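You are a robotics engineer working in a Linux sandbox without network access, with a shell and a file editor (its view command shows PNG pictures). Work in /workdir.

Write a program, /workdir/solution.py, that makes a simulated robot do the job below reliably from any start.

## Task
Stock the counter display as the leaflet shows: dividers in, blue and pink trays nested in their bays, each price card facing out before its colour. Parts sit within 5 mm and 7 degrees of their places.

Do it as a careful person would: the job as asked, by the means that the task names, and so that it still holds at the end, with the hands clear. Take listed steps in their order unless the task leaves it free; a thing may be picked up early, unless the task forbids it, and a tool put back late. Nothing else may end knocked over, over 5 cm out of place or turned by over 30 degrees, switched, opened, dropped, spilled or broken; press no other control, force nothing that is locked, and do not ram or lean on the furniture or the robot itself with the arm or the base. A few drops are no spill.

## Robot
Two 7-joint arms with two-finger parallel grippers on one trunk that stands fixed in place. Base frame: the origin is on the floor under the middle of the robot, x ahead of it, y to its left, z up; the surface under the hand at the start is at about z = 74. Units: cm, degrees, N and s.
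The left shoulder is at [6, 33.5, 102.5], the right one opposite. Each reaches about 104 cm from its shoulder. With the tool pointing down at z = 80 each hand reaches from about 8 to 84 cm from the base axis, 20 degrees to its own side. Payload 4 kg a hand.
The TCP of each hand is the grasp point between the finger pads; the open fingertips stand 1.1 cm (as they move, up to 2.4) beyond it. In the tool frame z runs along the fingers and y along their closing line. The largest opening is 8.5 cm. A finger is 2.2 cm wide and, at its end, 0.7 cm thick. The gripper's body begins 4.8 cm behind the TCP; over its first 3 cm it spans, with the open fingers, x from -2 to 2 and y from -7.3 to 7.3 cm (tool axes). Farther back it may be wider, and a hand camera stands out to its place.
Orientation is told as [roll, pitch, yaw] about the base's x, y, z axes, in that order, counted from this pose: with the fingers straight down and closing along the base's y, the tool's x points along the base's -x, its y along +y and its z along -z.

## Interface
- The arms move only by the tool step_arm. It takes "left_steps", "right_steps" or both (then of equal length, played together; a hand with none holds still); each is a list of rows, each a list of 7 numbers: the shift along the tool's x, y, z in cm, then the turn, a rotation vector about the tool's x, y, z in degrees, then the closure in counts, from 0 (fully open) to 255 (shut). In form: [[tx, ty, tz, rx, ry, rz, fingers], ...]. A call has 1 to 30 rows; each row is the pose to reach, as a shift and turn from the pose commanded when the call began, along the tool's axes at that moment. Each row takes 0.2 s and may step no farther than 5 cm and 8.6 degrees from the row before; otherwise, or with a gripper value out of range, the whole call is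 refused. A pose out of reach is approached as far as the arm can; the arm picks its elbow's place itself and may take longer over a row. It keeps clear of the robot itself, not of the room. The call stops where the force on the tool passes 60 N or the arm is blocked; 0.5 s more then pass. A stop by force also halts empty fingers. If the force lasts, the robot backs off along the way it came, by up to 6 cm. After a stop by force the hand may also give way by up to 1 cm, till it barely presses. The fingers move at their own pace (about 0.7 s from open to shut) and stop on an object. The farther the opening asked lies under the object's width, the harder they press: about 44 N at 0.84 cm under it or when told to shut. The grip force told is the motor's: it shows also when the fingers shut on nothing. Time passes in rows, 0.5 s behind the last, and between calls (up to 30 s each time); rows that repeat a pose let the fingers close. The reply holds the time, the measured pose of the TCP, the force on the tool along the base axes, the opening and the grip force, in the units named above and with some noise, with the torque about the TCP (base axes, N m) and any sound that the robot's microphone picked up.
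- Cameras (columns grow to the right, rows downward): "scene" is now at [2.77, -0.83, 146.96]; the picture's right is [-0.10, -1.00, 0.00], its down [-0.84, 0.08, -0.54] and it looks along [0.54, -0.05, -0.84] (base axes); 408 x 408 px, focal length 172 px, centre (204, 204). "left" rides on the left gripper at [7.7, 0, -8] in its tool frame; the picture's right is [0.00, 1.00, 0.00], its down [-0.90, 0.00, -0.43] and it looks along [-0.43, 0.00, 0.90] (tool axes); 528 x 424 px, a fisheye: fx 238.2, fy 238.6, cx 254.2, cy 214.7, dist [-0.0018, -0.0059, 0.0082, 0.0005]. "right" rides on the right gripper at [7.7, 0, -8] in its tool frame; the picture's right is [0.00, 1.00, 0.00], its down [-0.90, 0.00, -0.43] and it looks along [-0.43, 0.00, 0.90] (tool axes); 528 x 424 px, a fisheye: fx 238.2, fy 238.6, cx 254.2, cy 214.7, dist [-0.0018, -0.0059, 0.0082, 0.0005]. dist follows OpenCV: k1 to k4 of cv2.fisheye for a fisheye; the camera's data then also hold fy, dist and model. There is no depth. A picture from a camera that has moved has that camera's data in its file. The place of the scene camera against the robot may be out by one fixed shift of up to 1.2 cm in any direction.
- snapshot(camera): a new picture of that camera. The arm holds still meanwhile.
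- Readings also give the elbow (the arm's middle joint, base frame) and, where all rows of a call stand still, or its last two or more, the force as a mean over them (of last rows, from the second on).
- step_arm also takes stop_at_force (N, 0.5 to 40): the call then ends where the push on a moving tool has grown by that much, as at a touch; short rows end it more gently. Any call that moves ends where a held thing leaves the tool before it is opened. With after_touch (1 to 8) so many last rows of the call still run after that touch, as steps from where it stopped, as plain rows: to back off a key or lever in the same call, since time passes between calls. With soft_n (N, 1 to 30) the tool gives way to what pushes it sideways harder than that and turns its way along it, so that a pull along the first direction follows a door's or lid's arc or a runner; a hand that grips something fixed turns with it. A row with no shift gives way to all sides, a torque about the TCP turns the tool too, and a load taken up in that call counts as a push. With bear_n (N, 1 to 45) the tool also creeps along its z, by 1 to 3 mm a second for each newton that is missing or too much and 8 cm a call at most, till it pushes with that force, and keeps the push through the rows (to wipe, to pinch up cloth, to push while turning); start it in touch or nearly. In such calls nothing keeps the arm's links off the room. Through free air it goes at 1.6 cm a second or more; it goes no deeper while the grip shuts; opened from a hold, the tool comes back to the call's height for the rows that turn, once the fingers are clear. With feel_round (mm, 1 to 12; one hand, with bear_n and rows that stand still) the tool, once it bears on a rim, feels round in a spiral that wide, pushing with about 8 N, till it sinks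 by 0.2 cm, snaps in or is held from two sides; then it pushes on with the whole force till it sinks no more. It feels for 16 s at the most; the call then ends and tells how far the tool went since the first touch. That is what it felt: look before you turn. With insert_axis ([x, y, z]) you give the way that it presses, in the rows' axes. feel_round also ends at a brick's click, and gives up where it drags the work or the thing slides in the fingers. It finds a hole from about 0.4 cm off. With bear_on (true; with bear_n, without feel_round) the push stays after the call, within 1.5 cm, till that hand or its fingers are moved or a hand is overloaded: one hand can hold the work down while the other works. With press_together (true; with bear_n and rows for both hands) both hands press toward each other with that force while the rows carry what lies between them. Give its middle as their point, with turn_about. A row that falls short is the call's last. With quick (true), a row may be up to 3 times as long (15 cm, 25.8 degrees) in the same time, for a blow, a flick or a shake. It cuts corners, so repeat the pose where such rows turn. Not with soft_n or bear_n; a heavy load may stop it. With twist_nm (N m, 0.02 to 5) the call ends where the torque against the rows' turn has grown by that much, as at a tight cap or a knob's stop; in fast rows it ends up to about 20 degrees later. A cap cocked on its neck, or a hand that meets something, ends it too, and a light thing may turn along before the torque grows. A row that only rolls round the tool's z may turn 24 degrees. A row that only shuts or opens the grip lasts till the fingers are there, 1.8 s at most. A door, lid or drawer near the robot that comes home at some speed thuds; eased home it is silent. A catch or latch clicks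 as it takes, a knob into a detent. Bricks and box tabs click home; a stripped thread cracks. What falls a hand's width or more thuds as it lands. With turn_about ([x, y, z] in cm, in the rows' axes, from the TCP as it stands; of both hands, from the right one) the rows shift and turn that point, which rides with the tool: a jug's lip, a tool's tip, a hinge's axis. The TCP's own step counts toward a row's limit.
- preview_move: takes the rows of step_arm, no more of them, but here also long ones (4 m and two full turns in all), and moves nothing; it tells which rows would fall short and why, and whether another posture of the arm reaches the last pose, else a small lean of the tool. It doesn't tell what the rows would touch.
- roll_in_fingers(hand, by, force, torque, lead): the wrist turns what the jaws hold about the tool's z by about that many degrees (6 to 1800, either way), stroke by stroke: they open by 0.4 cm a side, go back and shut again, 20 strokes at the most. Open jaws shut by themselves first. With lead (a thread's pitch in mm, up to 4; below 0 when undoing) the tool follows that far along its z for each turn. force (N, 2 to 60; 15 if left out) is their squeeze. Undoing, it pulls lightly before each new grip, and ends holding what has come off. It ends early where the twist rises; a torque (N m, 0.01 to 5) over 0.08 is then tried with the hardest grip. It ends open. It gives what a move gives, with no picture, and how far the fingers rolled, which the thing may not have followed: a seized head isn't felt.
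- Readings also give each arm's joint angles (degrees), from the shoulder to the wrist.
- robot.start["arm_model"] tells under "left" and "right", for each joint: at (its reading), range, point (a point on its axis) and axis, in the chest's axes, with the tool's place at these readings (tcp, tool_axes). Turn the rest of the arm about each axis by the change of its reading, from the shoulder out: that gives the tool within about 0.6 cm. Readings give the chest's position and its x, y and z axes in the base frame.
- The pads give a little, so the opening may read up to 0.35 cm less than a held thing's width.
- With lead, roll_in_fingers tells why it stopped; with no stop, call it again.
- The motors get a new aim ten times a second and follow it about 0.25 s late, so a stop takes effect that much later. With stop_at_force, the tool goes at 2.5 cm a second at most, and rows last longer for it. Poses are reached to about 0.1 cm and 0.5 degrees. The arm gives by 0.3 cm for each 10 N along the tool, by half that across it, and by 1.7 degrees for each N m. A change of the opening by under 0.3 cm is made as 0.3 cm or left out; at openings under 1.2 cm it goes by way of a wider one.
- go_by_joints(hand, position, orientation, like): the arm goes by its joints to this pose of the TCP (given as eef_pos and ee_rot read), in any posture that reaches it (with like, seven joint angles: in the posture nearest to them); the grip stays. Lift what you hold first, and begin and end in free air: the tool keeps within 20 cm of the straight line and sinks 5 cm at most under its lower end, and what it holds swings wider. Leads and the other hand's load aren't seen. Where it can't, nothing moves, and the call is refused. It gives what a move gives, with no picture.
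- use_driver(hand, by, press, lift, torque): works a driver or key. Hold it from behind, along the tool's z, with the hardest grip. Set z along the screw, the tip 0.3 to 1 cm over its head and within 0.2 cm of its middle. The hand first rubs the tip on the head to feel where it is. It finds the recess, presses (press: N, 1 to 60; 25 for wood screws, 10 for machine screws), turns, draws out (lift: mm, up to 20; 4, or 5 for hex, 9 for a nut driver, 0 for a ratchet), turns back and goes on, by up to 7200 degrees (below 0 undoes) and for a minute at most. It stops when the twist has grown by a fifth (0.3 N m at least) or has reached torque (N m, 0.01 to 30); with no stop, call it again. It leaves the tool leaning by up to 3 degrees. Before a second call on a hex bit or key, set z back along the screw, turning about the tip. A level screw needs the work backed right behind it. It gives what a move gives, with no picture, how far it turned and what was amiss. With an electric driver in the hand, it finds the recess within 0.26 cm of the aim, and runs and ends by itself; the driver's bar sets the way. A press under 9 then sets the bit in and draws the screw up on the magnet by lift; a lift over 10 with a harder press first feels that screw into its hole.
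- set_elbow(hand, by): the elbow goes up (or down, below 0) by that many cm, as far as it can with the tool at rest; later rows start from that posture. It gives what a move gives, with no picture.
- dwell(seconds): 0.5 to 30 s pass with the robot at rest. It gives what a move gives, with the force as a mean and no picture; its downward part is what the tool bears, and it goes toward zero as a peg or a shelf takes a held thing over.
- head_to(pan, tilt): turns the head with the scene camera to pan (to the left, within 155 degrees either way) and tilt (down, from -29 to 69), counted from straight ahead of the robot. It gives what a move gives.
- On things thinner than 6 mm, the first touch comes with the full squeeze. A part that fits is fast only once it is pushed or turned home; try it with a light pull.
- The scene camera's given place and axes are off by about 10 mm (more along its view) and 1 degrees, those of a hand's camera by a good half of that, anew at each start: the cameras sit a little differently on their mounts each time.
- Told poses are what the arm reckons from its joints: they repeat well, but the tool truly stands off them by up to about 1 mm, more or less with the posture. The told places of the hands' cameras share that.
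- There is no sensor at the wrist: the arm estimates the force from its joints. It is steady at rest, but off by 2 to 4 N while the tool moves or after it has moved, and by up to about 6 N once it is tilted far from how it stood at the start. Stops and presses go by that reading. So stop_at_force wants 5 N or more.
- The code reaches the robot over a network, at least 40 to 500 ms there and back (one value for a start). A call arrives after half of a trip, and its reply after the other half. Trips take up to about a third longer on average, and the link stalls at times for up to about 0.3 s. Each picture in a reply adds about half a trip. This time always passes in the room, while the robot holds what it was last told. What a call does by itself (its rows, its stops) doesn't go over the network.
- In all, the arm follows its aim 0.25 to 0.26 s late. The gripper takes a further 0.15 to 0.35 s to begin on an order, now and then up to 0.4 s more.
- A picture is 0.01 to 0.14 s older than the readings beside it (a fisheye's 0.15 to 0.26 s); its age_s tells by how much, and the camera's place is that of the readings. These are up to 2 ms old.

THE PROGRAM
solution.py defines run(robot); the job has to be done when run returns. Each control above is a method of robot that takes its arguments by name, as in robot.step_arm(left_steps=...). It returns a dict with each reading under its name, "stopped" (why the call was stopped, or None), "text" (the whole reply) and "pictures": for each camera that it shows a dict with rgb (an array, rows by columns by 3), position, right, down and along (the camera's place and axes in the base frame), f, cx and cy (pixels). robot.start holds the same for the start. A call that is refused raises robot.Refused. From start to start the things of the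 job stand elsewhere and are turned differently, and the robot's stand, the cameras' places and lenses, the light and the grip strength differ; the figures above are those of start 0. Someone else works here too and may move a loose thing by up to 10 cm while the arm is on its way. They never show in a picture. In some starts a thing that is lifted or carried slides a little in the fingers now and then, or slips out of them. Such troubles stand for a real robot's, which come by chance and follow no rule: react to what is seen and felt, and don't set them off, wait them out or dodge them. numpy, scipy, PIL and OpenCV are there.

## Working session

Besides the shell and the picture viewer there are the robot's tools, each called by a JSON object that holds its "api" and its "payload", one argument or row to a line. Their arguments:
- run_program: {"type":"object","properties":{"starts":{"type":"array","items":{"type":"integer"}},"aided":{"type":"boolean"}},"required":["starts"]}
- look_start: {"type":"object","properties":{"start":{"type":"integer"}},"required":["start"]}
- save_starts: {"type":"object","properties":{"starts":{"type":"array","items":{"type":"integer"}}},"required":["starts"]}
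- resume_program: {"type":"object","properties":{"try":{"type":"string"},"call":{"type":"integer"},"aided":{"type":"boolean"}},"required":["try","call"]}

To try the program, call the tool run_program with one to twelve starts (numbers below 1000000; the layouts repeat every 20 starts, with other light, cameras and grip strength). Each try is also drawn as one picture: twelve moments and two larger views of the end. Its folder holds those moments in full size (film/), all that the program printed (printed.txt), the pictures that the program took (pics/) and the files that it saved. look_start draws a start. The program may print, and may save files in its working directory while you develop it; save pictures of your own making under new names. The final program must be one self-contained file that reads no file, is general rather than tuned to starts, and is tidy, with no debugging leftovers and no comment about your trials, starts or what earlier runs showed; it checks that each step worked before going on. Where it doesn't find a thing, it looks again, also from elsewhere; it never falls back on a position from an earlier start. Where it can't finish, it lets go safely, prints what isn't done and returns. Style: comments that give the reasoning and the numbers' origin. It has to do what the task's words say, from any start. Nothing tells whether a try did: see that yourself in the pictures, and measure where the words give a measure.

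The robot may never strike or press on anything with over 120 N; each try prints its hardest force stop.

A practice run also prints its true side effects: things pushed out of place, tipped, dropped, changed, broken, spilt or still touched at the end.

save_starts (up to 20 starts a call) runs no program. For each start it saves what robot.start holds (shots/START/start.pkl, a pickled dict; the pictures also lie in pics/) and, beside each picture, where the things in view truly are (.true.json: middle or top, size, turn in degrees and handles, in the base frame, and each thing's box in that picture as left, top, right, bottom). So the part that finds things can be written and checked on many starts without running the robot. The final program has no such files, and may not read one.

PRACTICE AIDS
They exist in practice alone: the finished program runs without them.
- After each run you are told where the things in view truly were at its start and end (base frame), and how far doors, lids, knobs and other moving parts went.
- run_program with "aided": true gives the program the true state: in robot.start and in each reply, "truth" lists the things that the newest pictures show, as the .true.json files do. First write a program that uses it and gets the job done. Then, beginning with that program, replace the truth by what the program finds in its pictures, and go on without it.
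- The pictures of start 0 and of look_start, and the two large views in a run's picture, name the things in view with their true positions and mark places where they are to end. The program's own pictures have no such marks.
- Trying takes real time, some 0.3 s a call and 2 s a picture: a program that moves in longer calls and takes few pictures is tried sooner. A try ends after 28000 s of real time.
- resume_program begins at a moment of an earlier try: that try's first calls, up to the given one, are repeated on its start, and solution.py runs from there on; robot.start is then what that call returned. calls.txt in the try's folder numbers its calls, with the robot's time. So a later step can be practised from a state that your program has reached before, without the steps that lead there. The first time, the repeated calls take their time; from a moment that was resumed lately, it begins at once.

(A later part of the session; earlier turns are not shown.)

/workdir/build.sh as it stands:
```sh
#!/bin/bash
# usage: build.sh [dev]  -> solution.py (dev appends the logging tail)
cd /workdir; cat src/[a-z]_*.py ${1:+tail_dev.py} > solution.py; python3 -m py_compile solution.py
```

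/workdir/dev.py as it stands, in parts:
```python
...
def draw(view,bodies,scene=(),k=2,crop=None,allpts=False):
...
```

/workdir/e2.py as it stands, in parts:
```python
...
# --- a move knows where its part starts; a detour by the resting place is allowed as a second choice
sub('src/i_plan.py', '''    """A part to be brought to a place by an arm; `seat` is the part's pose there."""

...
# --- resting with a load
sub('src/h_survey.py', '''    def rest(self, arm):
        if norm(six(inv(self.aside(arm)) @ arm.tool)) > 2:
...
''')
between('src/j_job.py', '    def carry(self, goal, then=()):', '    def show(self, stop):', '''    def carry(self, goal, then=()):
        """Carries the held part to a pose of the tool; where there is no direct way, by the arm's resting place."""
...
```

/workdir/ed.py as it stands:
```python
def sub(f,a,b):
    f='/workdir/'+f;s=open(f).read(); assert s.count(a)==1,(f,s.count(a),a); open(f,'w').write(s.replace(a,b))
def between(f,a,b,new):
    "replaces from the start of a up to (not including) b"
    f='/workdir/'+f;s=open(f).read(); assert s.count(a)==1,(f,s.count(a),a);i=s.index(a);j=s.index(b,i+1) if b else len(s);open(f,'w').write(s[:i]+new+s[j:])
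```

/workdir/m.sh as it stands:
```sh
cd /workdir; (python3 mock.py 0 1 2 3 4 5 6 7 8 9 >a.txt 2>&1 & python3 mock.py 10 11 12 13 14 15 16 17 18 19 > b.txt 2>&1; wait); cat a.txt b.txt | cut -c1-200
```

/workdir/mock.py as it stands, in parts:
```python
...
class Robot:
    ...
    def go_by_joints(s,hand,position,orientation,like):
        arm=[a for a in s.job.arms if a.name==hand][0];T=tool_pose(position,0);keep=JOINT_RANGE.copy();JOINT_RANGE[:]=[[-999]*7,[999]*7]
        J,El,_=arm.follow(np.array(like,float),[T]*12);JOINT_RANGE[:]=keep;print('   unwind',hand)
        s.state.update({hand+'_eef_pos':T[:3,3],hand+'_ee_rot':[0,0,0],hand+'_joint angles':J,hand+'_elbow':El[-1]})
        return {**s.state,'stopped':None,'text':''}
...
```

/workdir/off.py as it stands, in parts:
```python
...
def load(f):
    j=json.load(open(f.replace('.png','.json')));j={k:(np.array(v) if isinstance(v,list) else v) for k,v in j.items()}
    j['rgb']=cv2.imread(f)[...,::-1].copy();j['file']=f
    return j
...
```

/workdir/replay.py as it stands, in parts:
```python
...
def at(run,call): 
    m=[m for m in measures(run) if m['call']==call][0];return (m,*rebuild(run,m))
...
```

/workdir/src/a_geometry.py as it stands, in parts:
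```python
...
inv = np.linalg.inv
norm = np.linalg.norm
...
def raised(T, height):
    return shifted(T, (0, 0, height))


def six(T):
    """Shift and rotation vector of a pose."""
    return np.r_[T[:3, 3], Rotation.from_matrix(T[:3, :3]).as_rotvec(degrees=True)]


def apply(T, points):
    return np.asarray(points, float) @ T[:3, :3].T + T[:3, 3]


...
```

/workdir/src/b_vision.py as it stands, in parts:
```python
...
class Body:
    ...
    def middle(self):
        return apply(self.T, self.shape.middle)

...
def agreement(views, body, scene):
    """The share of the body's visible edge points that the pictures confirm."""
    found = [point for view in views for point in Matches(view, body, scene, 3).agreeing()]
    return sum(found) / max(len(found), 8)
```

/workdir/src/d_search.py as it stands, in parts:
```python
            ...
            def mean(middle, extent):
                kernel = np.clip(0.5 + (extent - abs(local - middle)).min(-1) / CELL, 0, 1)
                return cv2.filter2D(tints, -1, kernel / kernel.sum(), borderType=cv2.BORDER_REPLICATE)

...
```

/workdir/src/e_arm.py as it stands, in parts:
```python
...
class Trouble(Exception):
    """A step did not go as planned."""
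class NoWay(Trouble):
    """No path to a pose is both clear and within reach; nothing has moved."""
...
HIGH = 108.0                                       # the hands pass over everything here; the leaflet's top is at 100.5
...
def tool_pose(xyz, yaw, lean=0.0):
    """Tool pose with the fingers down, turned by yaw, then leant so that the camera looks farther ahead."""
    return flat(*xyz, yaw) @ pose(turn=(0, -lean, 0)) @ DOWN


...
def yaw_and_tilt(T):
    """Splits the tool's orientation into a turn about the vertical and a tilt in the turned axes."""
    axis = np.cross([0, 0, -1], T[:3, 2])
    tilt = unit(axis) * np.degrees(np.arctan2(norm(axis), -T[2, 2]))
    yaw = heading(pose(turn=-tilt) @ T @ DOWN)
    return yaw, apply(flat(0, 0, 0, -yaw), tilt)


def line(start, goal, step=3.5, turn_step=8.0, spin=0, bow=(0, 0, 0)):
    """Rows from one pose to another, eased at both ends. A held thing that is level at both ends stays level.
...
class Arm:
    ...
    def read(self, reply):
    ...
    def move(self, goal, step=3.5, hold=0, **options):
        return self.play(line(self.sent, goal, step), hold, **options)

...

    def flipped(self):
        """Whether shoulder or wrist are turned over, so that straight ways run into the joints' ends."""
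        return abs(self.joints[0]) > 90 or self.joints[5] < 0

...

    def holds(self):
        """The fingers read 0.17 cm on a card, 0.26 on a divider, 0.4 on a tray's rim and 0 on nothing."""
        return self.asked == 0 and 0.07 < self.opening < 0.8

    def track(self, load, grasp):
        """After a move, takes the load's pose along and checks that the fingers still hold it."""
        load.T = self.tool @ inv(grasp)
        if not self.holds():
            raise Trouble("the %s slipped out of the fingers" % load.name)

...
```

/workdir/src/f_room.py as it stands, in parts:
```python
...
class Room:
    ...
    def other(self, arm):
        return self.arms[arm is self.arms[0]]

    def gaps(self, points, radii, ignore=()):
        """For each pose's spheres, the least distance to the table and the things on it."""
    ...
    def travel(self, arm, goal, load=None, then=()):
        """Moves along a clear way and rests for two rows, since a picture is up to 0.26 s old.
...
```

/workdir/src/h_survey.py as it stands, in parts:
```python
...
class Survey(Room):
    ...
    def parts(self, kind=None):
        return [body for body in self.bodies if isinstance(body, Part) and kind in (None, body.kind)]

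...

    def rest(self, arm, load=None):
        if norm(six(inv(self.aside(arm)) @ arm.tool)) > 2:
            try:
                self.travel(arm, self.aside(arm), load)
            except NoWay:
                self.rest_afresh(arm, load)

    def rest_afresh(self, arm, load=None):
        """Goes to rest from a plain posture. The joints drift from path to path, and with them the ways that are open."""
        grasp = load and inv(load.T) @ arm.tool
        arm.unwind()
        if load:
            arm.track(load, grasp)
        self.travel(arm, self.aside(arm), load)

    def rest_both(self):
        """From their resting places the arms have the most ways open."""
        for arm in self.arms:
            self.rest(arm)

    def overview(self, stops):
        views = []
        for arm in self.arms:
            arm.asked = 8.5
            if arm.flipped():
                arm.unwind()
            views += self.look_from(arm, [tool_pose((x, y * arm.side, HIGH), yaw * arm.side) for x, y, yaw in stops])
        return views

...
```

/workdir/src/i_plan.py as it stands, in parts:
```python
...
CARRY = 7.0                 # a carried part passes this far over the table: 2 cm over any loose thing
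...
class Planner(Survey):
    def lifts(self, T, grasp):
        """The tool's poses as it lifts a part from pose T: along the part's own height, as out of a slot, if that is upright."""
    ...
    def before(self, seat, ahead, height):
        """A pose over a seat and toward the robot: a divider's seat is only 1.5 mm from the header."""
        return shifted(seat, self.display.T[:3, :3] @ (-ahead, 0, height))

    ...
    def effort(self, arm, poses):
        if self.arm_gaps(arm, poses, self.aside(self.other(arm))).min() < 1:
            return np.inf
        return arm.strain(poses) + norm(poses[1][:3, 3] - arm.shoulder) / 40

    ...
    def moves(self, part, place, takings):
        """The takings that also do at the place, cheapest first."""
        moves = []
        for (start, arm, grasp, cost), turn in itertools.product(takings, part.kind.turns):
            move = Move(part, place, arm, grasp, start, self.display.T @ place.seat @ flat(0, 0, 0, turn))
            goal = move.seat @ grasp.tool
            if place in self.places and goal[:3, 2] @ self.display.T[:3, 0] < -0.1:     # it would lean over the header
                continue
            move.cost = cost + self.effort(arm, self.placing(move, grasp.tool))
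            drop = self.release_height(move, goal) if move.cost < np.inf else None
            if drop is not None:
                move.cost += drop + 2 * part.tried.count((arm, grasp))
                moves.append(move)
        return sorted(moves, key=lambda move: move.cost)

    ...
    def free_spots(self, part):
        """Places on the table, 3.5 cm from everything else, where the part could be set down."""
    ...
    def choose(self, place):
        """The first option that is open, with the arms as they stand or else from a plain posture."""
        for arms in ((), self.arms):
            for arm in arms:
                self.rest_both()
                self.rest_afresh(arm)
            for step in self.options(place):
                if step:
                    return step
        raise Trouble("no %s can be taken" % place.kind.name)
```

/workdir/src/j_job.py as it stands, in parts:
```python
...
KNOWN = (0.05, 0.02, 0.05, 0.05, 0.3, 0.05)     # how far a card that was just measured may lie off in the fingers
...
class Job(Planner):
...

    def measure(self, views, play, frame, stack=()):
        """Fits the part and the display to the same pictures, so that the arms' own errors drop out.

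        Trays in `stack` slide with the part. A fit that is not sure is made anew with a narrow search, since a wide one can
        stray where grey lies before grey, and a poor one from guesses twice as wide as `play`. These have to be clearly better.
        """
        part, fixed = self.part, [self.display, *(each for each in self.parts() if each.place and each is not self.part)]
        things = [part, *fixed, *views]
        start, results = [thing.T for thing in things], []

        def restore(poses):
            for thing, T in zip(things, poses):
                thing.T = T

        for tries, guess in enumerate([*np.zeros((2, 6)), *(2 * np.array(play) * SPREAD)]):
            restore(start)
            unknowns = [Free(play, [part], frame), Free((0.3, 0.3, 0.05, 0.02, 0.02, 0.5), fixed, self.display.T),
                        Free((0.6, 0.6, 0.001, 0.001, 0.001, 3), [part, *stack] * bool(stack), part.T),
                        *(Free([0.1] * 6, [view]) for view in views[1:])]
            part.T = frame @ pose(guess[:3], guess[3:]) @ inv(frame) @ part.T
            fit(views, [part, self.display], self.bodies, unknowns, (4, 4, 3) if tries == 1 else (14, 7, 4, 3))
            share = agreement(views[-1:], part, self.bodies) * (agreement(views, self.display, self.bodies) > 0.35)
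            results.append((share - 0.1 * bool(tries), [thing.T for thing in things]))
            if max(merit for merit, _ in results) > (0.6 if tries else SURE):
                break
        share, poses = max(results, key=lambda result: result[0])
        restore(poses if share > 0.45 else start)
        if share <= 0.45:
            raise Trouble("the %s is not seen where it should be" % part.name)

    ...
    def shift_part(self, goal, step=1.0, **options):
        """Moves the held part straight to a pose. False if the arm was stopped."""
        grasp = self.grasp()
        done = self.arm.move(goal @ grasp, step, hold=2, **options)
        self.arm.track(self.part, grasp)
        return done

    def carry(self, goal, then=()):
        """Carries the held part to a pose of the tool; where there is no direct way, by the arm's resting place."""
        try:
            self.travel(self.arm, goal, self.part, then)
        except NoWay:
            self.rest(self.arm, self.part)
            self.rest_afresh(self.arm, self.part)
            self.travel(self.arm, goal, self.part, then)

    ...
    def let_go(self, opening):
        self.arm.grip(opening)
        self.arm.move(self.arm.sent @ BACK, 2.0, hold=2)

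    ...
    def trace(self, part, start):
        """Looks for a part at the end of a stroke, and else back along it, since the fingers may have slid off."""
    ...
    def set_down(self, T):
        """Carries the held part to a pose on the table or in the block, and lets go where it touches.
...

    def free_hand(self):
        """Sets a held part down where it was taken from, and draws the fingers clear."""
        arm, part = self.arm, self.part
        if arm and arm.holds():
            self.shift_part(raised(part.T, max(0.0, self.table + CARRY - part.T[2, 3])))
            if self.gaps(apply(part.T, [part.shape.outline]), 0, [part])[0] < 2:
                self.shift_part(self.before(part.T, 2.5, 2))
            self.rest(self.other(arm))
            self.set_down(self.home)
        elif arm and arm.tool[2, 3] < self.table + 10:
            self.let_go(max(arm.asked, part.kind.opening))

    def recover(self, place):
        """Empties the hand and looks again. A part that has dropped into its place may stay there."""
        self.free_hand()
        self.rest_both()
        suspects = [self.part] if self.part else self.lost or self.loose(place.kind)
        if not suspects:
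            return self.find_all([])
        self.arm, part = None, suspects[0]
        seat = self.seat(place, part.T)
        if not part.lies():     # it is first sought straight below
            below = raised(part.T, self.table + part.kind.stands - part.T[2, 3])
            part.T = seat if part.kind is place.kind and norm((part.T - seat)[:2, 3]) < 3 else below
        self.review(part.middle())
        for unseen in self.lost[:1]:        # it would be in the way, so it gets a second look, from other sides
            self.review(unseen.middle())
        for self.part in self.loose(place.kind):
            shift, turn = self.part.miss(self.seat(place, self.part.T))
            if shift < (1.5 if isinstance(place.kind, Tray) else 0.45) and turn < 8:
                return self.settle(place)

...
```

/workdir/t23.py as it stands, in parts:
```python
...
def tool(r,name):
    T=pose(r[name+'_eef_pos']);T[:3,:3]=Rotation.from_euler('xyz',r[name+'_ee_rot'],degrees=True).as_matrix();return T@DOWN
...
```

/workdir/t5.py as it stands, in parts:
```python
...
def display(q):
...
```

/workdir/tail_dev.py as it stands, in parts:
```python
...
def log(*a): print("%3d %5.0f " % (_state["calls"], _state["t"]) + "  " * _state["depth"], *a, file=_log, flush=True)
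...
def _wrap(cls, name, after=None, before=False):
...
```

```bash
cd /workdir && grep -n "choose\|RAISED\|recover\|will drop\|located\|!!" runs/054_start607/log.txt | cut -c1-200 | sed -n 1,75p
```

```text
22: 79   135  choose (divider[22.25 -2.39 74.01 -0.04 -0.06 75.42], right, 25, place[  0.  -12.8   2.2], 4.02)
23: 79   135  will drop [('divider', 2, 0.5126704298324797)]
26: 89   158    !! INJECTED drop [] time: 157.7 | left_eef_pos: [30.06, 43.99, 108.07] | left_ee_rot: [-0.1, -0.2, 119.9] | left_contact_force: [-0.2, -1.7, 0.6] | left_mean force: [-0.27, -1.66, 0.5]
27: 89   158  carry_out RAISED Trouble('the divider slipped out of the fingers')
28: 89   158  recover place[  0.  -12.8   2.2]
50:114   222      located divider [ 37.79 -17.12  78.71] up [-0.24 -0.97 -0.04] 
100:125   262      located divider [ 28.76 -14.87  76.53] up [0. 0. 1.] 
177:135   309      located divider [ 34.21 -20.84  76.5 ] up [-0.    0.01  1.  ] 
178:139   321  choose (divider[ 38.74 -19.43  78.81 -93.1   -6.91  27.62], right, 80, place[-20.  -54.    0.9], 4.11)
186:165   374  choose stroke (divider[ 27.93 -71.09  74.83 -91.44  38.8  -33.44], right, [ 27.4  -71.62  78.03], [ 26.36 -72.65  78.03]) yaw 45 -> 45
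191:183   413  choose (divider[ 27.98 -71.2   74.    -0.    -0.   -46.32], right, 25, place[  0.  -12.8   2.2], 3.93)
200:203   449      !! stopped in row 12 (right hand): the force on the tool changed by as much as was asked; the [] 
204:211   459  choose (divider[ 28.76 -14.87  74.03   0.08   0.02  90.98], left, 0, place[0.  0.  2.2], 5.55)
216:242   516  choose (divider[ 34.2  -20.84  74.     0.22   0.23  88.84], left, 0, place[ 0.  12.8  2.2], 5.37)
228:271   565  choose (blue tray[37.92 23.28 74.01 -0.09 -0.01 95.06], left, 21, place[0.  6.4 2.2], 4.36)
229:271   565  will drop [('tray', 2, 0.5944001418018161)]
232:283   595    !! INJECTED drop [] time: 594.6 | left_eef_pos: [37.22, 15.75, 89.26] | left_ee_rot: [-28.2, -0.3, -98.0] | left_contact_force: [0.7, -0.3, 1.7] | left_mean force: [0.64, -0.29, 1.7] 
233:283   595  carry_out RAISED Trouble('the blue tray slipped out of the fingers')
234:283   595  recover place[0.  6.4 2.2]
253:307   650      located blue tray [32.81 17.4  75.91] up [0. 0. 1.] 
254:311   655  choose (blue tray[32.82 17.4  74.06  0.11 -0.13 -9.29], right, 0, place[0.  6.4 2.2], 5.24)
266:342   712  choose (pink tray[ 35.79   5.52  74.03   0.02  -0.04 174.32], left, 7, place[ 0.  -6.4  2.2], 5.18)
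278:372   766  choose (blue tray[ 61.01   5.98  74.02  -0.28  -0.16 166.31], right, 14, place[0.  6.4 2.8], 7.03)
303:412   820  choose (pink tray[ 66.1   25.23  74.02  -0.17   0.12 168.23], left, 16, place[ 0.  -6.4  2.8], 10.88)
306:422   845  carry_out RAISED NoWay('no post for the right hand to watch from')
307:422   845  recover place[ 0.  -6.4  2.8]
322:456   903  choose (pink tray[ 66.19  25.2   74.01  -0.4    0.09 168.32], left, 23, place[ 0.  -6.4  2.8], 9.96)
325:466   928  carry_out RAISED NoWay('no post for the right hand to watch from')
326:466   928  recover place[ 0.  -6.4  2.8]
345:501   984  choose (pink tray[ 66.13  25.22  74.02  -0.46   0.07 168.1 ], left, 18, place[ 0.  -6.4  2.8], 11.01)
348:510  1010  carry_out RAISED NoWay('no post for the right hand to watch from')
349:510  1010  recover place[ 0.  -6.4  2.8]
369:544  1066  choose (pink tray[ 66.14  25.15  74.01  -0.91  -0.09 167.34], left, 25, place[ 0.  -6.4  2.8], 11.11)
372:553  1088  carry_out RAISED NoWay('no post for the right hand to watch from')
373:553  1088  recover place[ 0.  -6.4  2.8]
392:586  1140  choose (pink tray[ 66.08  25.16  74.02  -0.71  -0.4  167.11], left, 24, place[ 0.  -6.4  2.8], 11.66)
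395:595  1164  carry_out RAISED NoWay('no post for the right hand to watch from')
396:595  1164  recover place[ 0.  -6.4  2.8]
414:628  1219  choose (pink tray[ 66.02  25.16  74.02  -0.82  -0.07 166.8 ], left, 23, place[ 0.  -6.4  2.8], 12.20)
415:628  1219  will drop [('tray', 1, 0.6630965566269822)]
417:637  1241      !! INJECTED drop [] time: 1241.4 | left_eef_pos: [58.03, 26.92, 85.16] | left_ee_rot: [-28.9, -8.9, 81.6] | left_contact_force: [-0.8, 1.1, -1.4] | left_mean force: [-0.86, 1.15, -1
418:637  1241    shift_part RAISED Trouble('the pink tray slipped out of the fingers')
419:637  1241  carry_out RAISED Trouble('the pink tray slipped out of the fingers')
420:637  1241  recover place[ 0.  -6.4  2.8]
443:668  1274  choose (pink tray[ 64.79  25.73  74.01  -0.43  -0.19 167.01], left, 16, place[ 0.  -6.4  2.8], 12.69)
446:677  1300  carry_out RAISED NoWay('no post for the right hand to watch from')
447:677  1300  recover place[ 0.  -6.4  2.8]
472:716  1360  choose (pink tray[ 64.85  25.67  74.03  -0.48   0.01 166.97], left, 18, place[ 0.  -6.4  2.8], 12.98)
475:725  1387  carry_out RAISED NoWay('no post for the right hand to watch from')
476:725  1387  recover place[ 0.  -6.4  2.8]
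510:768  1444  choose (pink tray[ 64.79  25.69  74.03  -0.71   0.09 166.53], left, 25, place[ 0.  -6.4  2.8], 13.26)
513:777  1467  carry_out RAISED NoWay('no post for the right hand to watch from')
```

```bash
cd /workdir && awk '/choose.*pink card/{f=1} f' runs/054_start609/log.txt | grep -v "^.\{10\} *refit\|not workable" | cut -c1-200 | head -90
```

```text
624  1230  choose (pink card[ 59.14 -44.72  74.83   0.48   1.69 -29.35], right, 0, place[-10.06  -6.4    0.6 ], 4.35)
624  1230  will drop [('card', 1, 0.7918060969047358)]
633  1250      !! INJECTED drop [] time: 1249.5 | left_eef_pos: [29.94, 44.0, 107.98] | left_ee_rot: [-0.1, 0.2, 120.1] | left_contact_force: [0.7, -1.3, -0.2] | left_mean force: [0.75, -1.23, -0.19] 
633  1250    shift_part RAISED Trouble('the pink card slipped out of the fingers')
633  1250  carry_out RAISED Trouble('the pink card slipped out of the fingers')
633  1250  recover place[-10.06  -6.4    0.6 ]
633  1250    free_hand
633  1250    unwind
637  1263    review [ 58.17 -44.22  77.08]
660  1308        faces_out False
660  1308        head_lead 0.00
660  1308      located pink card [ 55.87 -40.42  74.16] up [ 1. -0. -0.] 
664  1314    ledge [ 0.5  -5.    0.08]
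665  1314  choose stroke (pink card[ 57.93 -41.45  74.17 -20.94 -88.41 -20.58], right, [ 55.91 -40.44  76.68], [ 42.92 -34.05  76.68]) yaw 154 -> 154
672  1338  pushed [ 42.95 -34.07  87.22] [ -7.  26.  -4. 110.  -1.  50. -23.]
672  1338  review [ 42.9  -34.05  74.16]
686  1364  choose stroke (pink card[ 45.2  -35.16  74.18 -20.62 -88.12 -20.33], right, [ 43.52 -35.17  76.7 ], [43.7  -2.78 76.7 ]) yaw -116 -> -90
693  1386  pushed [43.69 -2.77 87.17] [38. 37. -6. 89.  9. 59. 42.]
693  1386  review [42.89 -2.02 74.18]
706  1408  choose stroke (pink card[ 45.99  -2.69  74.2   -0.98 -90.03  -0.71], left, [44.51 -1.91 76.72], [43.73 30.72 76.72]) yaw -91 -> -90
713  1434  pushed [43.65 30.75 87.24] [ 22.  24.  19. 114.  -2.  43. -93.]
713  1434  review [42.85 30.   74.2 ]
726  1453  choose stroke (pink card[ 45.21  28.72  74.23  -0.57 -89.72  -0.57], left, [43.7  27.99 76.77], [39.25 57.22 76.77]) yaw -91 -> -90
733  1478  pushed [39.29 57.2  87.16] [-33.  29.  10. 105. -12.  52. -40.]
733  1478  review [38.49 57.95 74.24]
746  1499  choose stroke (pink card[ 41.01  57.33  74.2   -0.04 -89.88   0.37], left, [38.76 57.32 76.73], [34.5  57.98 76.73]) yaw -180 -> 180
753  1521  pushed [34.51 57.95 87.2 ] [-37.  26.   2. 109.   4.  50.  36.]
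753  1521  review [34.46 57.95 74.21]
767  1546  choose (pink card[ 36.75  57.96  74.18  -0.49 -91.23   1.  ], left, 45, place[-10.06  -6.4    0.6 ], 8.30)
775  1571    shift True off [-0.07 -0.04 -0.01  0.   -0.    0.1 ] z 11.14 open 0.16 j [-104.   77.   -0.  133.  -78.   84.  -62.]
776  1574    shift True off [-0.05 -0.02 -0.01  0.01  0.2  -0.3 ] z 11.16 open 0.16 j [ -69.   80.  -10.   67.  -50.  106. -123.]
780  1588    shift True off [ 0.04  0.06  0.01  0.14 -0.18 -0.22] z 6.96 open 0.16 j [  6.  45. -48.  97.  28.  38. -62.]
785  1596    held: [-0.07 -0.   -0.    0.    0.3  -0.  ] D [ 0.02  0.01 -0.01  0.04] share 0.84/0.77 fits 2  
785  1596    head_lead 0.18
789  1610    shift True off [-0.04 -0.04  0.05  0.18  0.05  0.25] z 7.01 open 0.16 j [ 28.  65. -56.  51.  50.  84.  21.]
790  1612    shift True off [-0.09  0.05  0.03  0.18  0.05  0.21] z 4.18 open 0.16 j [ 29.  68. -55.  48.  50.  82.  24.]
791  1612    held: [-0.  0.  0.  0.  0.  0.] D [ 0.  0. -0.  0.] share 0.24/0.82 fits 26  
791  1612  carry_out RAISED Trouble('the pink card is not seen where it should be')
791  1612  recover place[-10.06  -6.4    0.6 ]
791  1612    free_hand
792  1620      shift True off [-0.01 -0.01  0.03 -0.   -0.   -0.  ] z 7.03 open 0.16 j [ 29.  67. -57.  46.  50.  86.  24.]
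795  1629      unwind
799  1640    free_hand RAISED NoWay('no clear way for the left hand')
799  1640  recover RAISED NoWay('no clear way for the left hand')
799  1640  recover place[-10.06  -6.4    0.6 ]
799  1640    free_hand
800  1642      shift True off [-0.06  0.04 -0.03 -0.    0.   -0.  ] z 28.34 open 0.16 j [-19.  -7.   5. 106.   1.  80.  84.]
800  1642      unwind
804  1654    free_hand RAISED NoWay('no clear way for the left hand')
804  1654  recover RAISED NoWay('no clear way for the left hand')
804  1654  recover place[-10.06  -6.4    0.6 ]
804  1654    free_hand
805  1656      shift True off [ 0.   -0.01 -0.01 -0.    0.   -0.  ] z 28.43 open 0.16 j [-22.  -6.   3. 106.   0.  80.  85.]
805  1656      unwind
809  1668    free_hand RAISED NoWay('no clear way for the left hand')
809  1668  recover RAISED NoWay('no clear way for the left hand')
809  1668  recover place[-10.06  -6.4    0.6 ]
809  1668    free_hand
810  1670      shift True off [ 0.02 -0.01  0.01  0.    0.   -0.  ] z 28.47 open 0.16 j [-21.  -6.   3. 106.   0.  80.  85.]
810  1670      unwind
814  1681    free_hand RAISED NoWay('no clear way for the left hand')
814  1681  recover RAISED NoWay('no clear way for the left hand')
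814  1681  recover place[-10.06  -6.4    0.6 ]
814  1681    free_hand
815  1683      shift True off [ 0.01 -0.01  0.1  -0.   -0.    0.  ] z 28.60 open 0.16 j [-21.  -6.   3. 106.   1.  81.  84.]
815  1683      unwind
819  1695    free_hand RAISED NoWay('no clear way for the left hand')
819  1695  recover RAISED NoWay('no clear way for the left hand')
819  1695  recover place[-10.06  -6.4    0.6 ]
819  1695    free_hand
820  1697      shift True off [ 0.02 -0.01 -0.    0.   -0.    0.  ] z 28.47 open 0.16 j [-22.  -7.   3. 106.   1.  80.  84.]
820  1697      unwind
824  1709    free_hand RAISED NoWay('no clear way for the left hand')
824  1709  recover RAISED NoWay('no clear way for the left hand')
824  1709  recover place[-10.06  -6.4    0.6 ]
824  1709    free_hand
825  1711      shift True off [ 0.01 -0.01  0.   -0.   -0.    0.  ] z 28.40 open 0.16 j [-21.  -6.   3. 106.   0.  80.  84.]
825  1711      unwind
829  1723    free_hand RAISED NoWay('no clear way for the left hand')
829  1723  recover RAISED NoWay('no clear way for the left hand')
829  1723  free_hand
830  1725    shift True off [ 0.01  0.02  0.    0.    0.   -0.  ] z 28.49 open 0.16 j [-22.  -6.   3. 106.   0.  80.  84.]
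830  1725    unwind
834  1737  free_hand RAISED NoWay('no clear way for the left hand')
838  1758  !!  ['heard: thud, thud'] time: 1758.0 | left_eef_pos: [29.97, 43.96, 76.99] | left_ee_rot: [-0.1, 0.0, 120.3] | left_contact_force: [0.3, 0.1, -0.2] | left_mean force: [0.21, 0.08, -0.3] |
839  1760  unwind
841  1768  cpu 136.292367193
```

```bash
cd /workdir && cat > t87.py <<'E'
from replay import *
run='054_start609'
out=[]
for call in (785,791):
    m,job,V,st=at(run,call)
    for v in V:
        print(call,agreement([v],job.part,job.bodies))
        c=job.part.middle()
        out.append(cv2.resize(draw(v,[job.part],job.bodies,k=3,crop=(c,200)),(400,400)))
        out.append(cv2.resize(draw(v,[],job.bodies,k=3,crop=(c,200)),(400,400)))
cv2.imwrite('v/a.png',np.vstack([np.hstack(out[0::2]),np.hstack(out[1::2])]))
E
python3 t87.py; sed -n '303,322p' runs/054_start607/log.txt | cut -c1-170; python3 - <<'E'
import pickle,numpy as np
t=pickle.load(open('runs/054_start607/trace.pkl','rb'))
for c,n,r in t:
    if 405<c<424 or 460<c<468: print(c,n,r['left_eef_pos'],r['left_ee_rot'],r['left_joint angles'],r['right_eef_pos'],r['right_joint angles'])
E
```

```text
785 0.9827586206896551
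785 0.5882352941176471
791 0.3409090909090909
412   820  choose (pink tray[ 66.1   25.23  74.02  -0.17   0.12 168.23], left, 16, place[ 0.  -6.4  2.8], 10.88)
415   826    refit pink tray[ 66.13  25.28  74.05  -0.32   0.06 168.28] 1 share 0.97 
419   834    shift True off [ 0.06 -0.03  0.02 -0.01 -0.1  -0.02] z 7.01 open 0.4 j [ 11.  32.  20. 116. -77.  28.  -4.]
422   845  carry_out RAISED NoWay('no post for the right hand to watch from')
422   845  recover place[ 0.  -6.4  2.8]
422   845    free_hand
423   848      shift True off [ 0.01 -0.01 -0.13 -0.1   0.01 -0.  ] z 9.51 open 0.4 j [  94.   48.   41.   84.  -13.   35. -147.]
427   858      shift True off [-0.03  0.   -0.02 -0.1   0.01 -0.  ] z 6.98 open 0.4 j [ 11.  32.  20. 116. -77.  28.  -3.]
428   859      shift True off [ 0.   -0.03 -0.01 -0.1   0.01  0.1 ] z 5.56 open 0.4 j [ 10.  34.  19. 116. -82.  27.   2.]
430   866      shift True off [-0.08  0.06  0.16  0.02  0.2   0.03] z 0.18 open 0.4 j [   8.   42.   16.  118. -100.   27.   21.]
434   877    review [66.21 25.24 75.84]
446   898      refit pink tray[ 66.19  25.2   74.01  -0.4    0.09 168.32] 3 share 0.97 
449   903        preview left hand would fall short: row 4, 5 (row 4: the arm would meet the other arm; short by 2.8 cm and 1.0 degrees; no clear posture r
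450   903        preview left hand would fall short: row 4, 5, 6 (row 4: the arm would meet the other arm; short by 0.6 cm and 0.0 degrees; no clear postur
451   903        preview left hand would fall short: row 6 (row 6: the arm would meet the other arm; short by 10.0 cm and 5.0 degrees; no clear posture rea
452   903        preview left hand would fall short: row 6, 7 (row 6: the arm would meet the other arm; short by 11.6 cm and 6.0 degrees; no clear posture 
453   903        preview left hand would fall short: row 6 (row 6: the arm would meet the other arm; short by 16.5 cm and 5.0 degrees; no clear posture rea
454   903        preview left hand would fall short: row 6, 7 (row 6: the arm would meet the other arm; short by 13.6 cm and 5.0 degrees; no clear posture 
454   903    not workable False left [ 31.07 -40.87] 8
456   903  choose (pink tray[ 66.19  25.2   74.01  -0.4    0.09 168.32], left, 23, place[ 0.  -6.4  2.8], 9.96)
414 step_arm [55.33, 28.8, 84.45] [28.3, -8.9, -106.4] [8.5, 31.1, 20.2, 120.9, -81.3, 28.8, 4.8] [29.92, -62.01, 108.03] [74.8, -45.4, 72.2, 91.9, 44.0, 101.3, 61.1]
416 step_arm [56.56, 27.99, 81.77] [28.7, -8.9, -106.5] [7.7, 35.6, 17.8, 120.1, -90.6, 27.7, 13.2] [29.91, -62.01, 108.03] [74.8, -45.4, 72.2, 91.9, 44.0, 101.3, 61.1]
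417 step_arm [58.28, 26.94, 78.36] [28.8, -8.9, -106.5] [8.5, 41.5, 16.8, 117.8, -99.6, 27.6, 20.2] [29.92, -62.01, 108.03] [74.8, -45.4, 72.2, 91.9, 44.0, 101.3, 61.1]
418 step_arm [58.28, 26.94, 78.36] [28.8, -8.9, -106.5] [8.5, 41.5, 16.8, 117.8, -99.7, 27.6, 20.3] [29.92, -62.01, 108.03] [74.8, -45.4, 72.2, 91.9, 44.0, 101.3, 61.1]
419 step_arm [58.19, 27.0, 85.22] [28.7, -8.9, -106.5] [10.9, 32.2, 19.9, 116.0, -76.6, 28.4, -3.6] [29.92, -62.01, 108.03] [74.8, -45.4, 72.2, 91.9, 44.0, 101.3, 61.1]
421 step_arm [37.55, -23.5, 87.87] [28.5, -8.6, -95.0] [94.0, 47.7, 41.0, 84.4, -12.5, 35.3, -147.3] [29.92, -62.01, 108.03] [74.8, -45.4, 72.2, 91.9, 44.0, 101.3, 61.1]
422 set_elbow [37.55, -23.49, 87.86] [28.5, -8.6, -95.0] [94.0, 47.7, 41.0, 84.4, -12.5, 35.2, -147.3] [29.95, -61.97, 108.0] [83.2, -12.1, 126.4, 91.9, 10.1, 80.9, 102.1]
423 step_arm [37.54, -23.5, 87.74] [28.5, -8.5, -95.0] [94.0, 47.8, 41.0, 84.5, -12.6, 35.1, -147.3] [29.94, -61.97, 107.99] [83.1, -12.1, 126.3, 91.9, 10.1, 81.0, 102.1]
461 step_arm [56.18, 26.44, 81.68] [-28.5, -8.8, 82.8] [7.9, 34.5, -8.5, 122.1, 105.6, 16.2, -16.4] [29.93, -61.97, 107.99] [82.9, -12.2, 126.0, 91.9, 10.2, 81.0, 102.0]
462 step_arm [58.29, 26.81, 78.29] [-28.5, -8.8, 82.8] [3.9, 41.2, -12.4, 119.1, 114.7, 19.6, -23.2] [29.93, -61.97, 107.99] [82.9, -12.2, 126.0, 91.9, 10.2, 81.0, 102.0]
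463 step_arm [58.24, 26.78, 78.3] [-29.0, -8.7, 82.9] [3.0, 41.4, -13.7, 119.6, 116.7, 20.8, -25.1] [29.94, -61.97, 107.99] [82.9, -12.2, 126.0, 91.9, 10.2, 81.0, 101.9]
464 step_arm [58.13, 26.83, 85.17] [-28.9, -8.8, 82.8] [6.6, 30.9, -8.4, 117.9, 79.5, 14.8, 11.4] [29.94, -61.97, 107.98] [82.9, -12.2, 126.0, 91.9, 10.2, 81.0, 101.9]
466 step_arm [37.55, -23.48, 87.97] [-28.5, -8.9, 94.5] [65.8, 57.9, -22.2, 54.6, 48.9, 80.6, -4.5] [29.94, -61.97, 107.98] [82.9, -12.2, 125.9, 91.9, 10.2, 81.0, 101.9]
467 step_arm [37.55, -23.48, 88.0] [-28.5, -8.9, 94.5] [65.8, 57.9, -22.2, 54.6, 48.9, 80.6, -4.5] [29.94, -61.97, 107.99] [82.9, -12.2, 125.9, 91.9, 10.2, 81.0, 101.9]
```

View /workdir/v/a.png

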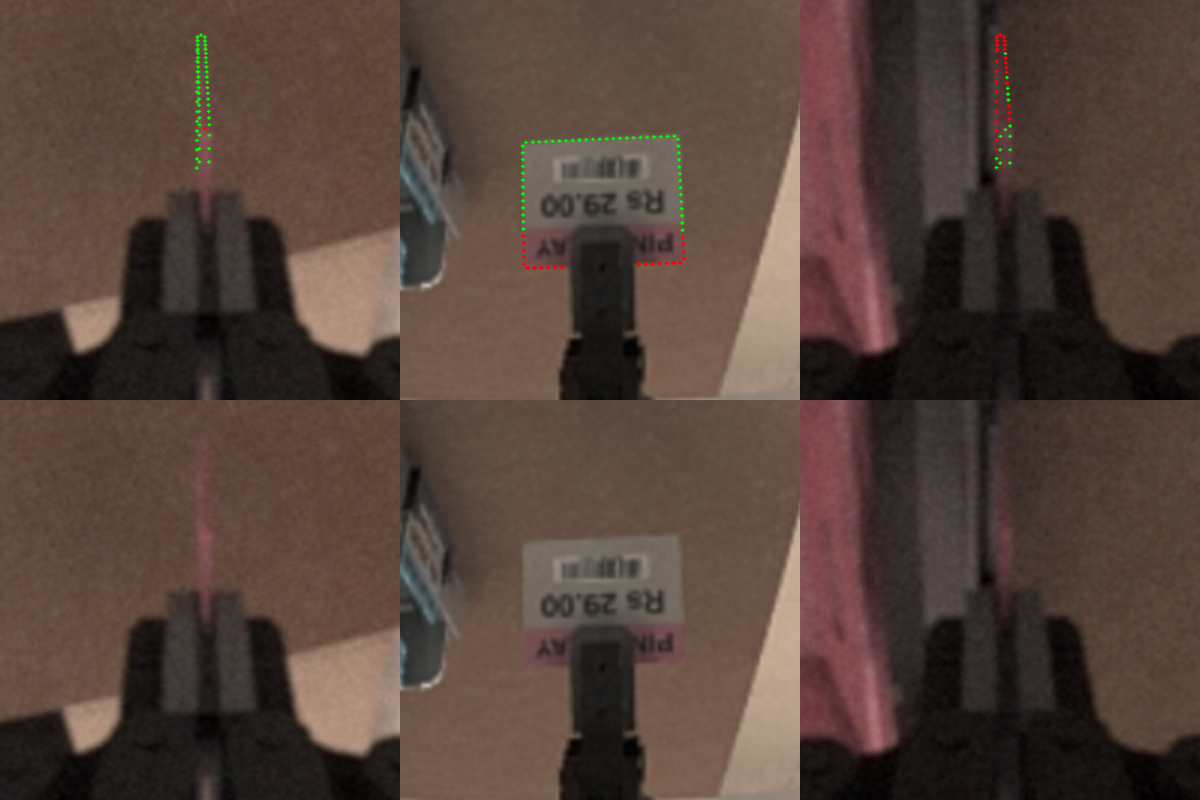

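```bash
cd /workdir && cat > t88.py <<'E'
import pickle,glob,numpy as np
np.set_printoptions(precision=0,suppress=True,linewidth=170)
rows=[]
for f in sorted(glob.glob('runs/0[345][0-9]_start[46]*/trace.pkl')):
    t=pickle.load(open(f,'rb'));last={}
    for c,n,r in t:
        for a,s in(('left',1),('right',-1)):
            p=r[a+'_eef_pos'];J=np.array(r[a+'_joint angles'])
            if abs(p[0]-30)<.3 and abs(p[2]-108)<.3 and abs(r[a+'_ee_rot'][2]-120*s)<1:
                if a not in last or np.abs(last[a]-J).max()>1: rows.append((f[5:17],c,a,n,abs(p[1]),J))
                last[a]=J
J=np.array([r[5] for r in rows]);print(len(J))
for q in (0.1,1,5,25,50,75,95,99,99.9): print(q,np.percentile(J,q,axis=0))
for lim in (30,45,60,75,85): print(lim,(abs(J[:,2])>lim).mean(), (abs(J[:,2])>lim).sum())
bad=[r for r in rows if abs(r[5][2])>85 or abs(r[5][0])>90 or r[5][5]<8 or r[5][6]<0]
print(len(bad),len({r[0] for r in bad}))
for r in bad[:25]: print(*r)
E
python3 t88.py; grep -c unwind runs/0[34][0-9]_start4*/log.txt | grep -v ":0" | head -30; python3 - <<'E'
import pickle,glob
for n in range(20):
    s=pickle.load(open(f'shots/{n}/start.pkl','rb'))
    for a in('left','right'):
        J=s[a+'_joint angles']
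        if abs(J[0])>90 or J[5]<0 or abs(J[2])>85: print(n,a,J,s[a+'_eef_pos'])
E
```

```text
1691
0.1 [-91. -22. -53.  90. -13.  79.  59.]
1 [-66. -17. -25.  90.  -8.  80.  64.]
5 [-52. -11. -12.  91.  -2.  80.  75.]
25 [-27.  -7.   7. 101.  -0.  80.  81.]
50 [-12.  -6.  18. 106.   1.  80.  86.]
75 [  1.  -1.  28. 107.   3.  80.  98.]
95 [ 28.   9.  50. 107.   7.  81. 110.]
99 [ 51.  11.  60. 108.  14.  83. 118.]
99.9 [ 88.  15. 131. 108.  19.  85. 122.]
30 0.2235363690124187 378
45 0.07806031933767002 132
60 0.010053222945002957 17
75 0.0059136605558840925 10
85 0.0029568302779420462 5
8 5
034_start432 332 left step_arm 43.95 [ 78.  19. 128. 108. -15.  85. 113.]
034_start432 345 left set_elbow 43.94 [100.  12. 139. 107.  -8.  82. 101.]
034_start439 581 right step_arm 56.95 [-91.   8. -52.  95.   6.  80.  98.]
036_start452 328 left step_arm 44.05 [ 77.  19. 127. 108. -16.  84. 113.]
036_start452 341 left set_elbow 44.04 [ 99.  12. 139. 108.  -8.  81. 102.]
054_start607 422 right set_elbow 61.97 [ 83. -12. 126.  92.  10.  81. 102.]
054_start611 291 left step_arm 43.97 [-102.  -14.  -60.  105.  -12.   82.  105.]
054_start611 292 left set_elbow 43.96 [-93. -11. -55. 105.  -9.  81. 100.]
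runs/049_start479/log.txt:1
10 left [-38.9, 34.9, -97.3, 89.4, 34.8, 94.6, 123.1] [40.24, 22.28, 109.3]
19 right [-45.7, 34.7, -85.8, 88.4, 34.6, 88.9, 140.1] [45.37, -29.94, 106.28]
```

```bash
cd /workdir && python3 - <<'E'
from ed import *
between('src/e_arm.py','    def flipped(self):','    def holds(self):','''    def wound(self, limit):
        """Whether the shoulder is turned by over `limit` degrees, or the wrist turned over: few ways are then open."""
        return abs(self.joints[[0, 2]]).max() > limit or self.joints[5] < 0

    def unwind(self, T):
        """Lifts the hand clear and takes the arm by its joints to a resting pose, in a plain posture with a high elbow."""
        self.move(raised(self.sent, max(0.0, HIGH - self.sent[2, 3])))
        try:
            self.read(self.robot.go_by_joints(hand=self.name, position=T[:3, 3].tolist(), like=[-30, 0, 0, 100, 0, 80, 95],
                                              orientation=[0, 0, float(yaw_and_tilt(T)[0])]))
        except self.robot.Refused:
            return      # ways are planned from the joints as they stand
        self.sent = self.tool

''')
between('src/h_survey.py','    def rest(self, arm, load=None):','    def rest_both(self):','''    def rest(self, arm, load=None, afresh=False):
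        """Takes a hand aside. The joints drift from path to path, so there the arm is unwound if need be, or if asked."""
        aside, grasp = self.aside(arm), load and inv(load.T) @ arm.tool
        try:
            if norm(six(inv(aside) @ arm.tool)) > 2:
                self.travel(arm, aside, load)
        except NoWay:
            afresh = True
        if afresh or arm.wound(65):
            arm.unwind(aside)
            if load:
                arm.track(load, grasp)

''')
sub('src/h_survey.py','''    def rest_both(self):
        """From their resting places the arms have the most ways open."""
        for arm in self.arms:
            self.rest(arm)
''','''    def rest_both(self, afresh=False):
        """From their resting places the arms have the most ways open."""
        for arm in self.arms:
            self.rest(arm, afresh=afresh)
''')
sub('src/h_survey.py','''            if arm.flipped():
                arm.unwind()
''','''            if arm.wound(90):
                self.rest(arm)
''')
sub('src/j_job.py','''            self.rest(self.arm, self.part)
            self.rest_afresh(self.arm, self.part)
''','''            self.rest(self.arm, self.part, afresh=True)
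''')
sub('src/i_plan.py','''        for arms in ((), self.arms):
            for arm in arms:
                self.rest_both()
                self.rest_afresh(arm)
''','''        for afresh in (False, True):
            if afresh:
                self.rest_both(afresh)
''')
sub('src/i_plan.py','''                move.cost += drop + 2 * part.tried.count((arm, grasp))
''','''                move.cost += drop + sum((hand is arm) * (1 + (hold is grasp)) for hand, hold in part.tried)
''')
# card over its slot
sub('src/j_job.py','''    def measure(self, views, play, frame, stack=()):
        """Fits the part and the display to the same pictures, so that the arms' own errors drop out.

        Trays in `stack` slide with the part. A fit that is not sure is made anew with a narrow search, since a wide one can
        stray where grey lies before grey, and a poor one from guesses twice as wide as `play`. These have to be clearly better.
        """
        part, fixed = self.part, [self.display, *(each for each in self.parts() if each.place and each is not self.part)]
''','''    def measure(self, views, play, frame, stack=()):
        """Fits the part and the display to the same pictures, so that the arms' own errors drop out.

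        Trays in `stack` slide with the part. A fit that is not sure is made anew with a narrow search, since a wide one can
        stray where grey lies before grey, and a poor one from guesses twice as wide as `play`. These have to be clearly better.
        Where the part's pose is KNOWN, only the display has to be confirmed: a card seen edge-on is just a faint line.
        """
        part, fixed = self.part, [self.display, *(each for each in self.parts() if each.place and each is not self.part)]
        sought = self.display if play is KNOWN else part
''')
sub('src/j_job.py','share = agreement(views[-1:], part, self.bodies) * (','share = agreement(views[-1:], sought, self.bodies) * (')
sub('src/j_job.py','''raise Trouble("the %s is not seen where it should be" % part.name)''','''raise Trouble("the %s is not seen where it should be" % sought.name)''')
between('src/j_job.py','    def free_hand(self):','    def recover(self, place):','''    def put_back(self):
        """Sets the held part down where it was taken from, or else, this or the other way up, on a free spot near the hand."""
        arm, grasp = self.arm, self.grasp()
        try:
            return self.set_down(self.home)
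        except NoWay:
            spots = [self.display.T @ spot.seat @ turn for spot in self.free_spots(self.part)
                     for turn in (np.eye(4), self.part.kind.flip)]
        costs = [self.effort(arm, [T @ grasp, T @ grasp]) + norm((T @ grasp - arm.tool)[:3, 3]) / 20 for T in spots]
        for number in np.argsort(costs)[:5]:
            try:
                return self.set_down(spots[number])
            except NoWay:
                continue
        raise NoWay("the %s cannot be set down" % self.part.name)

    def free_hand(self):
        """Sets a held part down, and draws the fingers clear."""
        arm, part = self.arm, self.part
        if arm and arm.holds():
            self.shift_part(raised(part.T, max(0.0, self.table + CARRY - part.T[2, 3])))
            if self.gaps(apply(part.T, [part.shape.outline]), 0, [part])[0] < 2:
                self.shift_part(self.before(part.T, 2.5, 2))
            self.rest(self.other(arm))
            self.put_back()
        elif arm and arm.tool[2, 3] < self.table + 10:
            self.let_go(max(arm.asked, part.kind.opening))

''')
E
grep -n "flipped\|rest_afresh\|unwind" src/*.py tail_dev.py mock.py; awk 'length>130' src/*.py; cat ed.py
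```

```text
src/e_arm.py:206:    def unwind(self, T):
src/h_survey.py:70:            arm.unwind(aside)
src/i_plan.py:149:        """The cheapest workable move, if any. A detour comes last: it lets the wrist unwind, but lifts the part high."""
tail_dev.py:94:_wrap(Job, "slide_tray", before=True); _wrap(Arm, "unwind", before=True)
mock.py:38:        J,El,_=arm.follow(np.array(like,float),[T]*12);JOINT_RANGE[:]=keep;print('   unwind',hand)
def sub(f,a,b):
    f='/workdir/'+f;s=open(f).read(); assert s.count(a)==1,(f,s.count(a),a); open(f,'w').write(s.replace(a,b))
def between(f,a,b,new):
    "replaces from the start of a up to (not including) b"
    f='/workdir/'+f;s=open(f).read(); assert s.count(a)==1,(f,s.count(a),a);i=s.index(a);j=s.index(b,i+1) if b else len(s);open(f,'w').write(s[:i]+new+s[j:])
```

```bash
cd /workdir && python3 - <<'E'
from ed import *
sub('src/j_job.py','''costs = [self.effort(arm, [T @ grasp, T @ grasp]) + norm(''','''costs = [self.effort(arm, [*self.lifts(T, grasp), T @ grasp]) + norm(''')
sub('mock.py','T=tool_pose(position,0)','T=tool_pose(position,orientation[2])')
sub('mock.py',"hand+'_ee_rot':[0,0,0]","hand+'_ee_rot':orientation")
sub('mock.py',"print('   unwind',hand)","print('   unwind',hand,arm.joints.round(),'->',J.round())")
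sub('tail_dev.py','_wrap(Arm, "unwind", before=True)','_wrap(Arm, "unwind", lambda s, r, T: log("unwound", s.name, s.joints.round(), s.tool[:3, 3], s.stopped)); _wrap(Job, "set_down", before=True)')
E
awk 'length>130' src/*.py; bash m.sh; python3 - <<'E'
import pickle
for r in ('054_start607','054_start609'):
    S=pickle.load(open(f'/workdir/runs/{r}/states.pkl','rb'));print(r,[(c,s['action'][0],s['place']) for c,s in S.items()])
E
```

```text
0 r0 r0 l0 l21 r16 r2 r2 r14 l22 r0 r7 r1 | rows 2355 calls 208 elbows 6 cpu 14
1 r0 r25 l25 l7 l7 l7 r13 r0 l21 r2 r0 r0 | rows 2428 calls 213 elbows 8 cpu 13
2 r25 l25 l10 r0 r14 l7 r0 r0 l13 l7 r0 r0 | rows 2467 calls 213 elbows 5 cpu 15
3 r0 l25 l25 l7 l21 r0 l21 r16 r18 r35 r0 r0 | rows 2502 calls 213 elbows 6 cpu 13
4 r0 r0 l25 l21 l21 r14 l7 r2 l21 l11 r0 r0 | rows 2594 calls 221 elbows 9 cpu 14
5 r0 l0 l0 r0 l7 l9 l21 l7 l3 r0 r0 r0 | rows 2430 calls 220 elbows 11 cpu 13
   unwind left [-98.  -5. -59. 102.  -4.  80. 100.] -> [-31.  -4.   1. 104.   0.  80.  92.]
6 r0 l0 l35 l9 r0 r18 r0 l9 l14 r49 r0 r0 | rows 2509 calls 214 elbows 6 cpu 13
7 r25 l25 l25 l21 l21 r0 l8 r14 r35 r35 r0 r0 | rows 2551 calls 220 elbows 6 cpu 14
8 r0 l0 l35 l21 r14 l21 l21 r2 l16 r35 r0 r0 | rows 2463 calls 218 elbows 9 cpu 15
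9 r0 r0 l10 l23 l21 l7 l8 r14 l15 r2 r0 r0 | rows 2467 calls 215 elbows 10 cpu 14
10 r0 r0 l0 r0 l7 l21 r2 r0 l21 l7 r0 r0 | rows 2508 calls 218 elbows 8 cpu 15
11 r0 r0 l0 l7 r16 r0 l7 l7 l21 r13 r0 r0 | rows 2526 calls 222 elbows 8 cpu 14
12 r0 r0 r0 l21 l7 l7 l8 r16 l25 r27 r0 r0 | rows 2397 calls 214 elbows 8 cpu 12
13 r0 r0 l10 r14 l21 l21 r16 r0 l25 l7 r0 r0 | rows 2471 calls 216 elbows 10 cpu 14
14 r0 r35 l25 r0 l7 l9 l7 r14 l7 r4 r0 r0 | rows 2426 calls 212 elbows 9 cpu 13
15 r0 r0 l0 l7 l21 r0 r16 r14 l7 r0 r0 r0 | rows 2537 calls 219 elbows 9 cpu 14
16 r0 r0 r27 l7 r16 l7 r16 r0 l21 r13 r0 r0 | rows 2422 calls 216 elbows 11 cpu 12
17 r0 r0 r25 r0 l21 l21 l7 r0 l7 l7 r0 r0 | rows 2357 calls 213 elbows 6 cpu 12
   unwind left [-71.  -7. -40. 105.  -5.  81.  93.] -> [-28.  -6.  -3. 106.  -0.  80.  85.]
18 r0 r0 r35 l21 l7 l9 l14 r2 r2 r13 r0 r0 | rows 2477 calls 216 elbows 10 cpu 13
19 r0 r0 l0 l7 l21 r14 l8 l7 l42 r2 r0 r0 | rows 2499 calls 216 elbows 8 cpu 14
054_start607 [(77, 'a', 0), (89, 'r', 0), (137, 'a', 0), (164, 'a', 0), (181, 'a', 0), (207, 'a', 1), (236, 'a', 2), (266, 'a', 3), (283, 'r', 3), (309, 'a', 3), (337, 'a', 4), (367, 'a', 5), (397, 'a', 6), (422, 'r', 6), (448, 'a', 6), (466, 'r', 6), (491, 'a', 6), (510, 'r', 6), (534, 'a', 6), (553, 'r', 6), (577, 'a', 6), (595, 'r', 6), (620, 'a', 6), (637, 'r', 6), (653, 'a', 6), (677, 'r', 6), (703, 'a', 6), (725, 'r', 6), (749, 'a', 6)]
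054_start609 [(75, 'a', 0), (87, 'r', 0), (116, 'a', 0), (142, 'a', 1), (155, 'r', 1), (173, 'a', 1), (199, 'a', 2), (233, 'a', 2), (263, 'a', 2), (285, 'a', 2), (311, 'a', 3), (333, 'r', 3), (381, 'a', 4), (410, 'a', 5), (438, 'a', 6), (467, 'a', 7), (499, 'a', 8), (528, 'a', 9), (556, 'a', 10), (568, 'r', 10), (585, 'a', 10), (621, 'a', 11), (633, 'r', 11), (662, 'a', 11), (685, 'a', 11), (705, 'a', 11), (725, 'a', 11), (745, 'a', 11), (765, 'a', 11), (791, 'r', 11), (799, 'r', 11), (804, 'r', 11), (809, 'r', 11), (814, 'r', 11), (819, 'r', 11), (824, 'r', 11)]
```

```bash
cd /workdir && python3 mkexp.py 054_start607 448 '[]' 2
```

```text
(no output)
```

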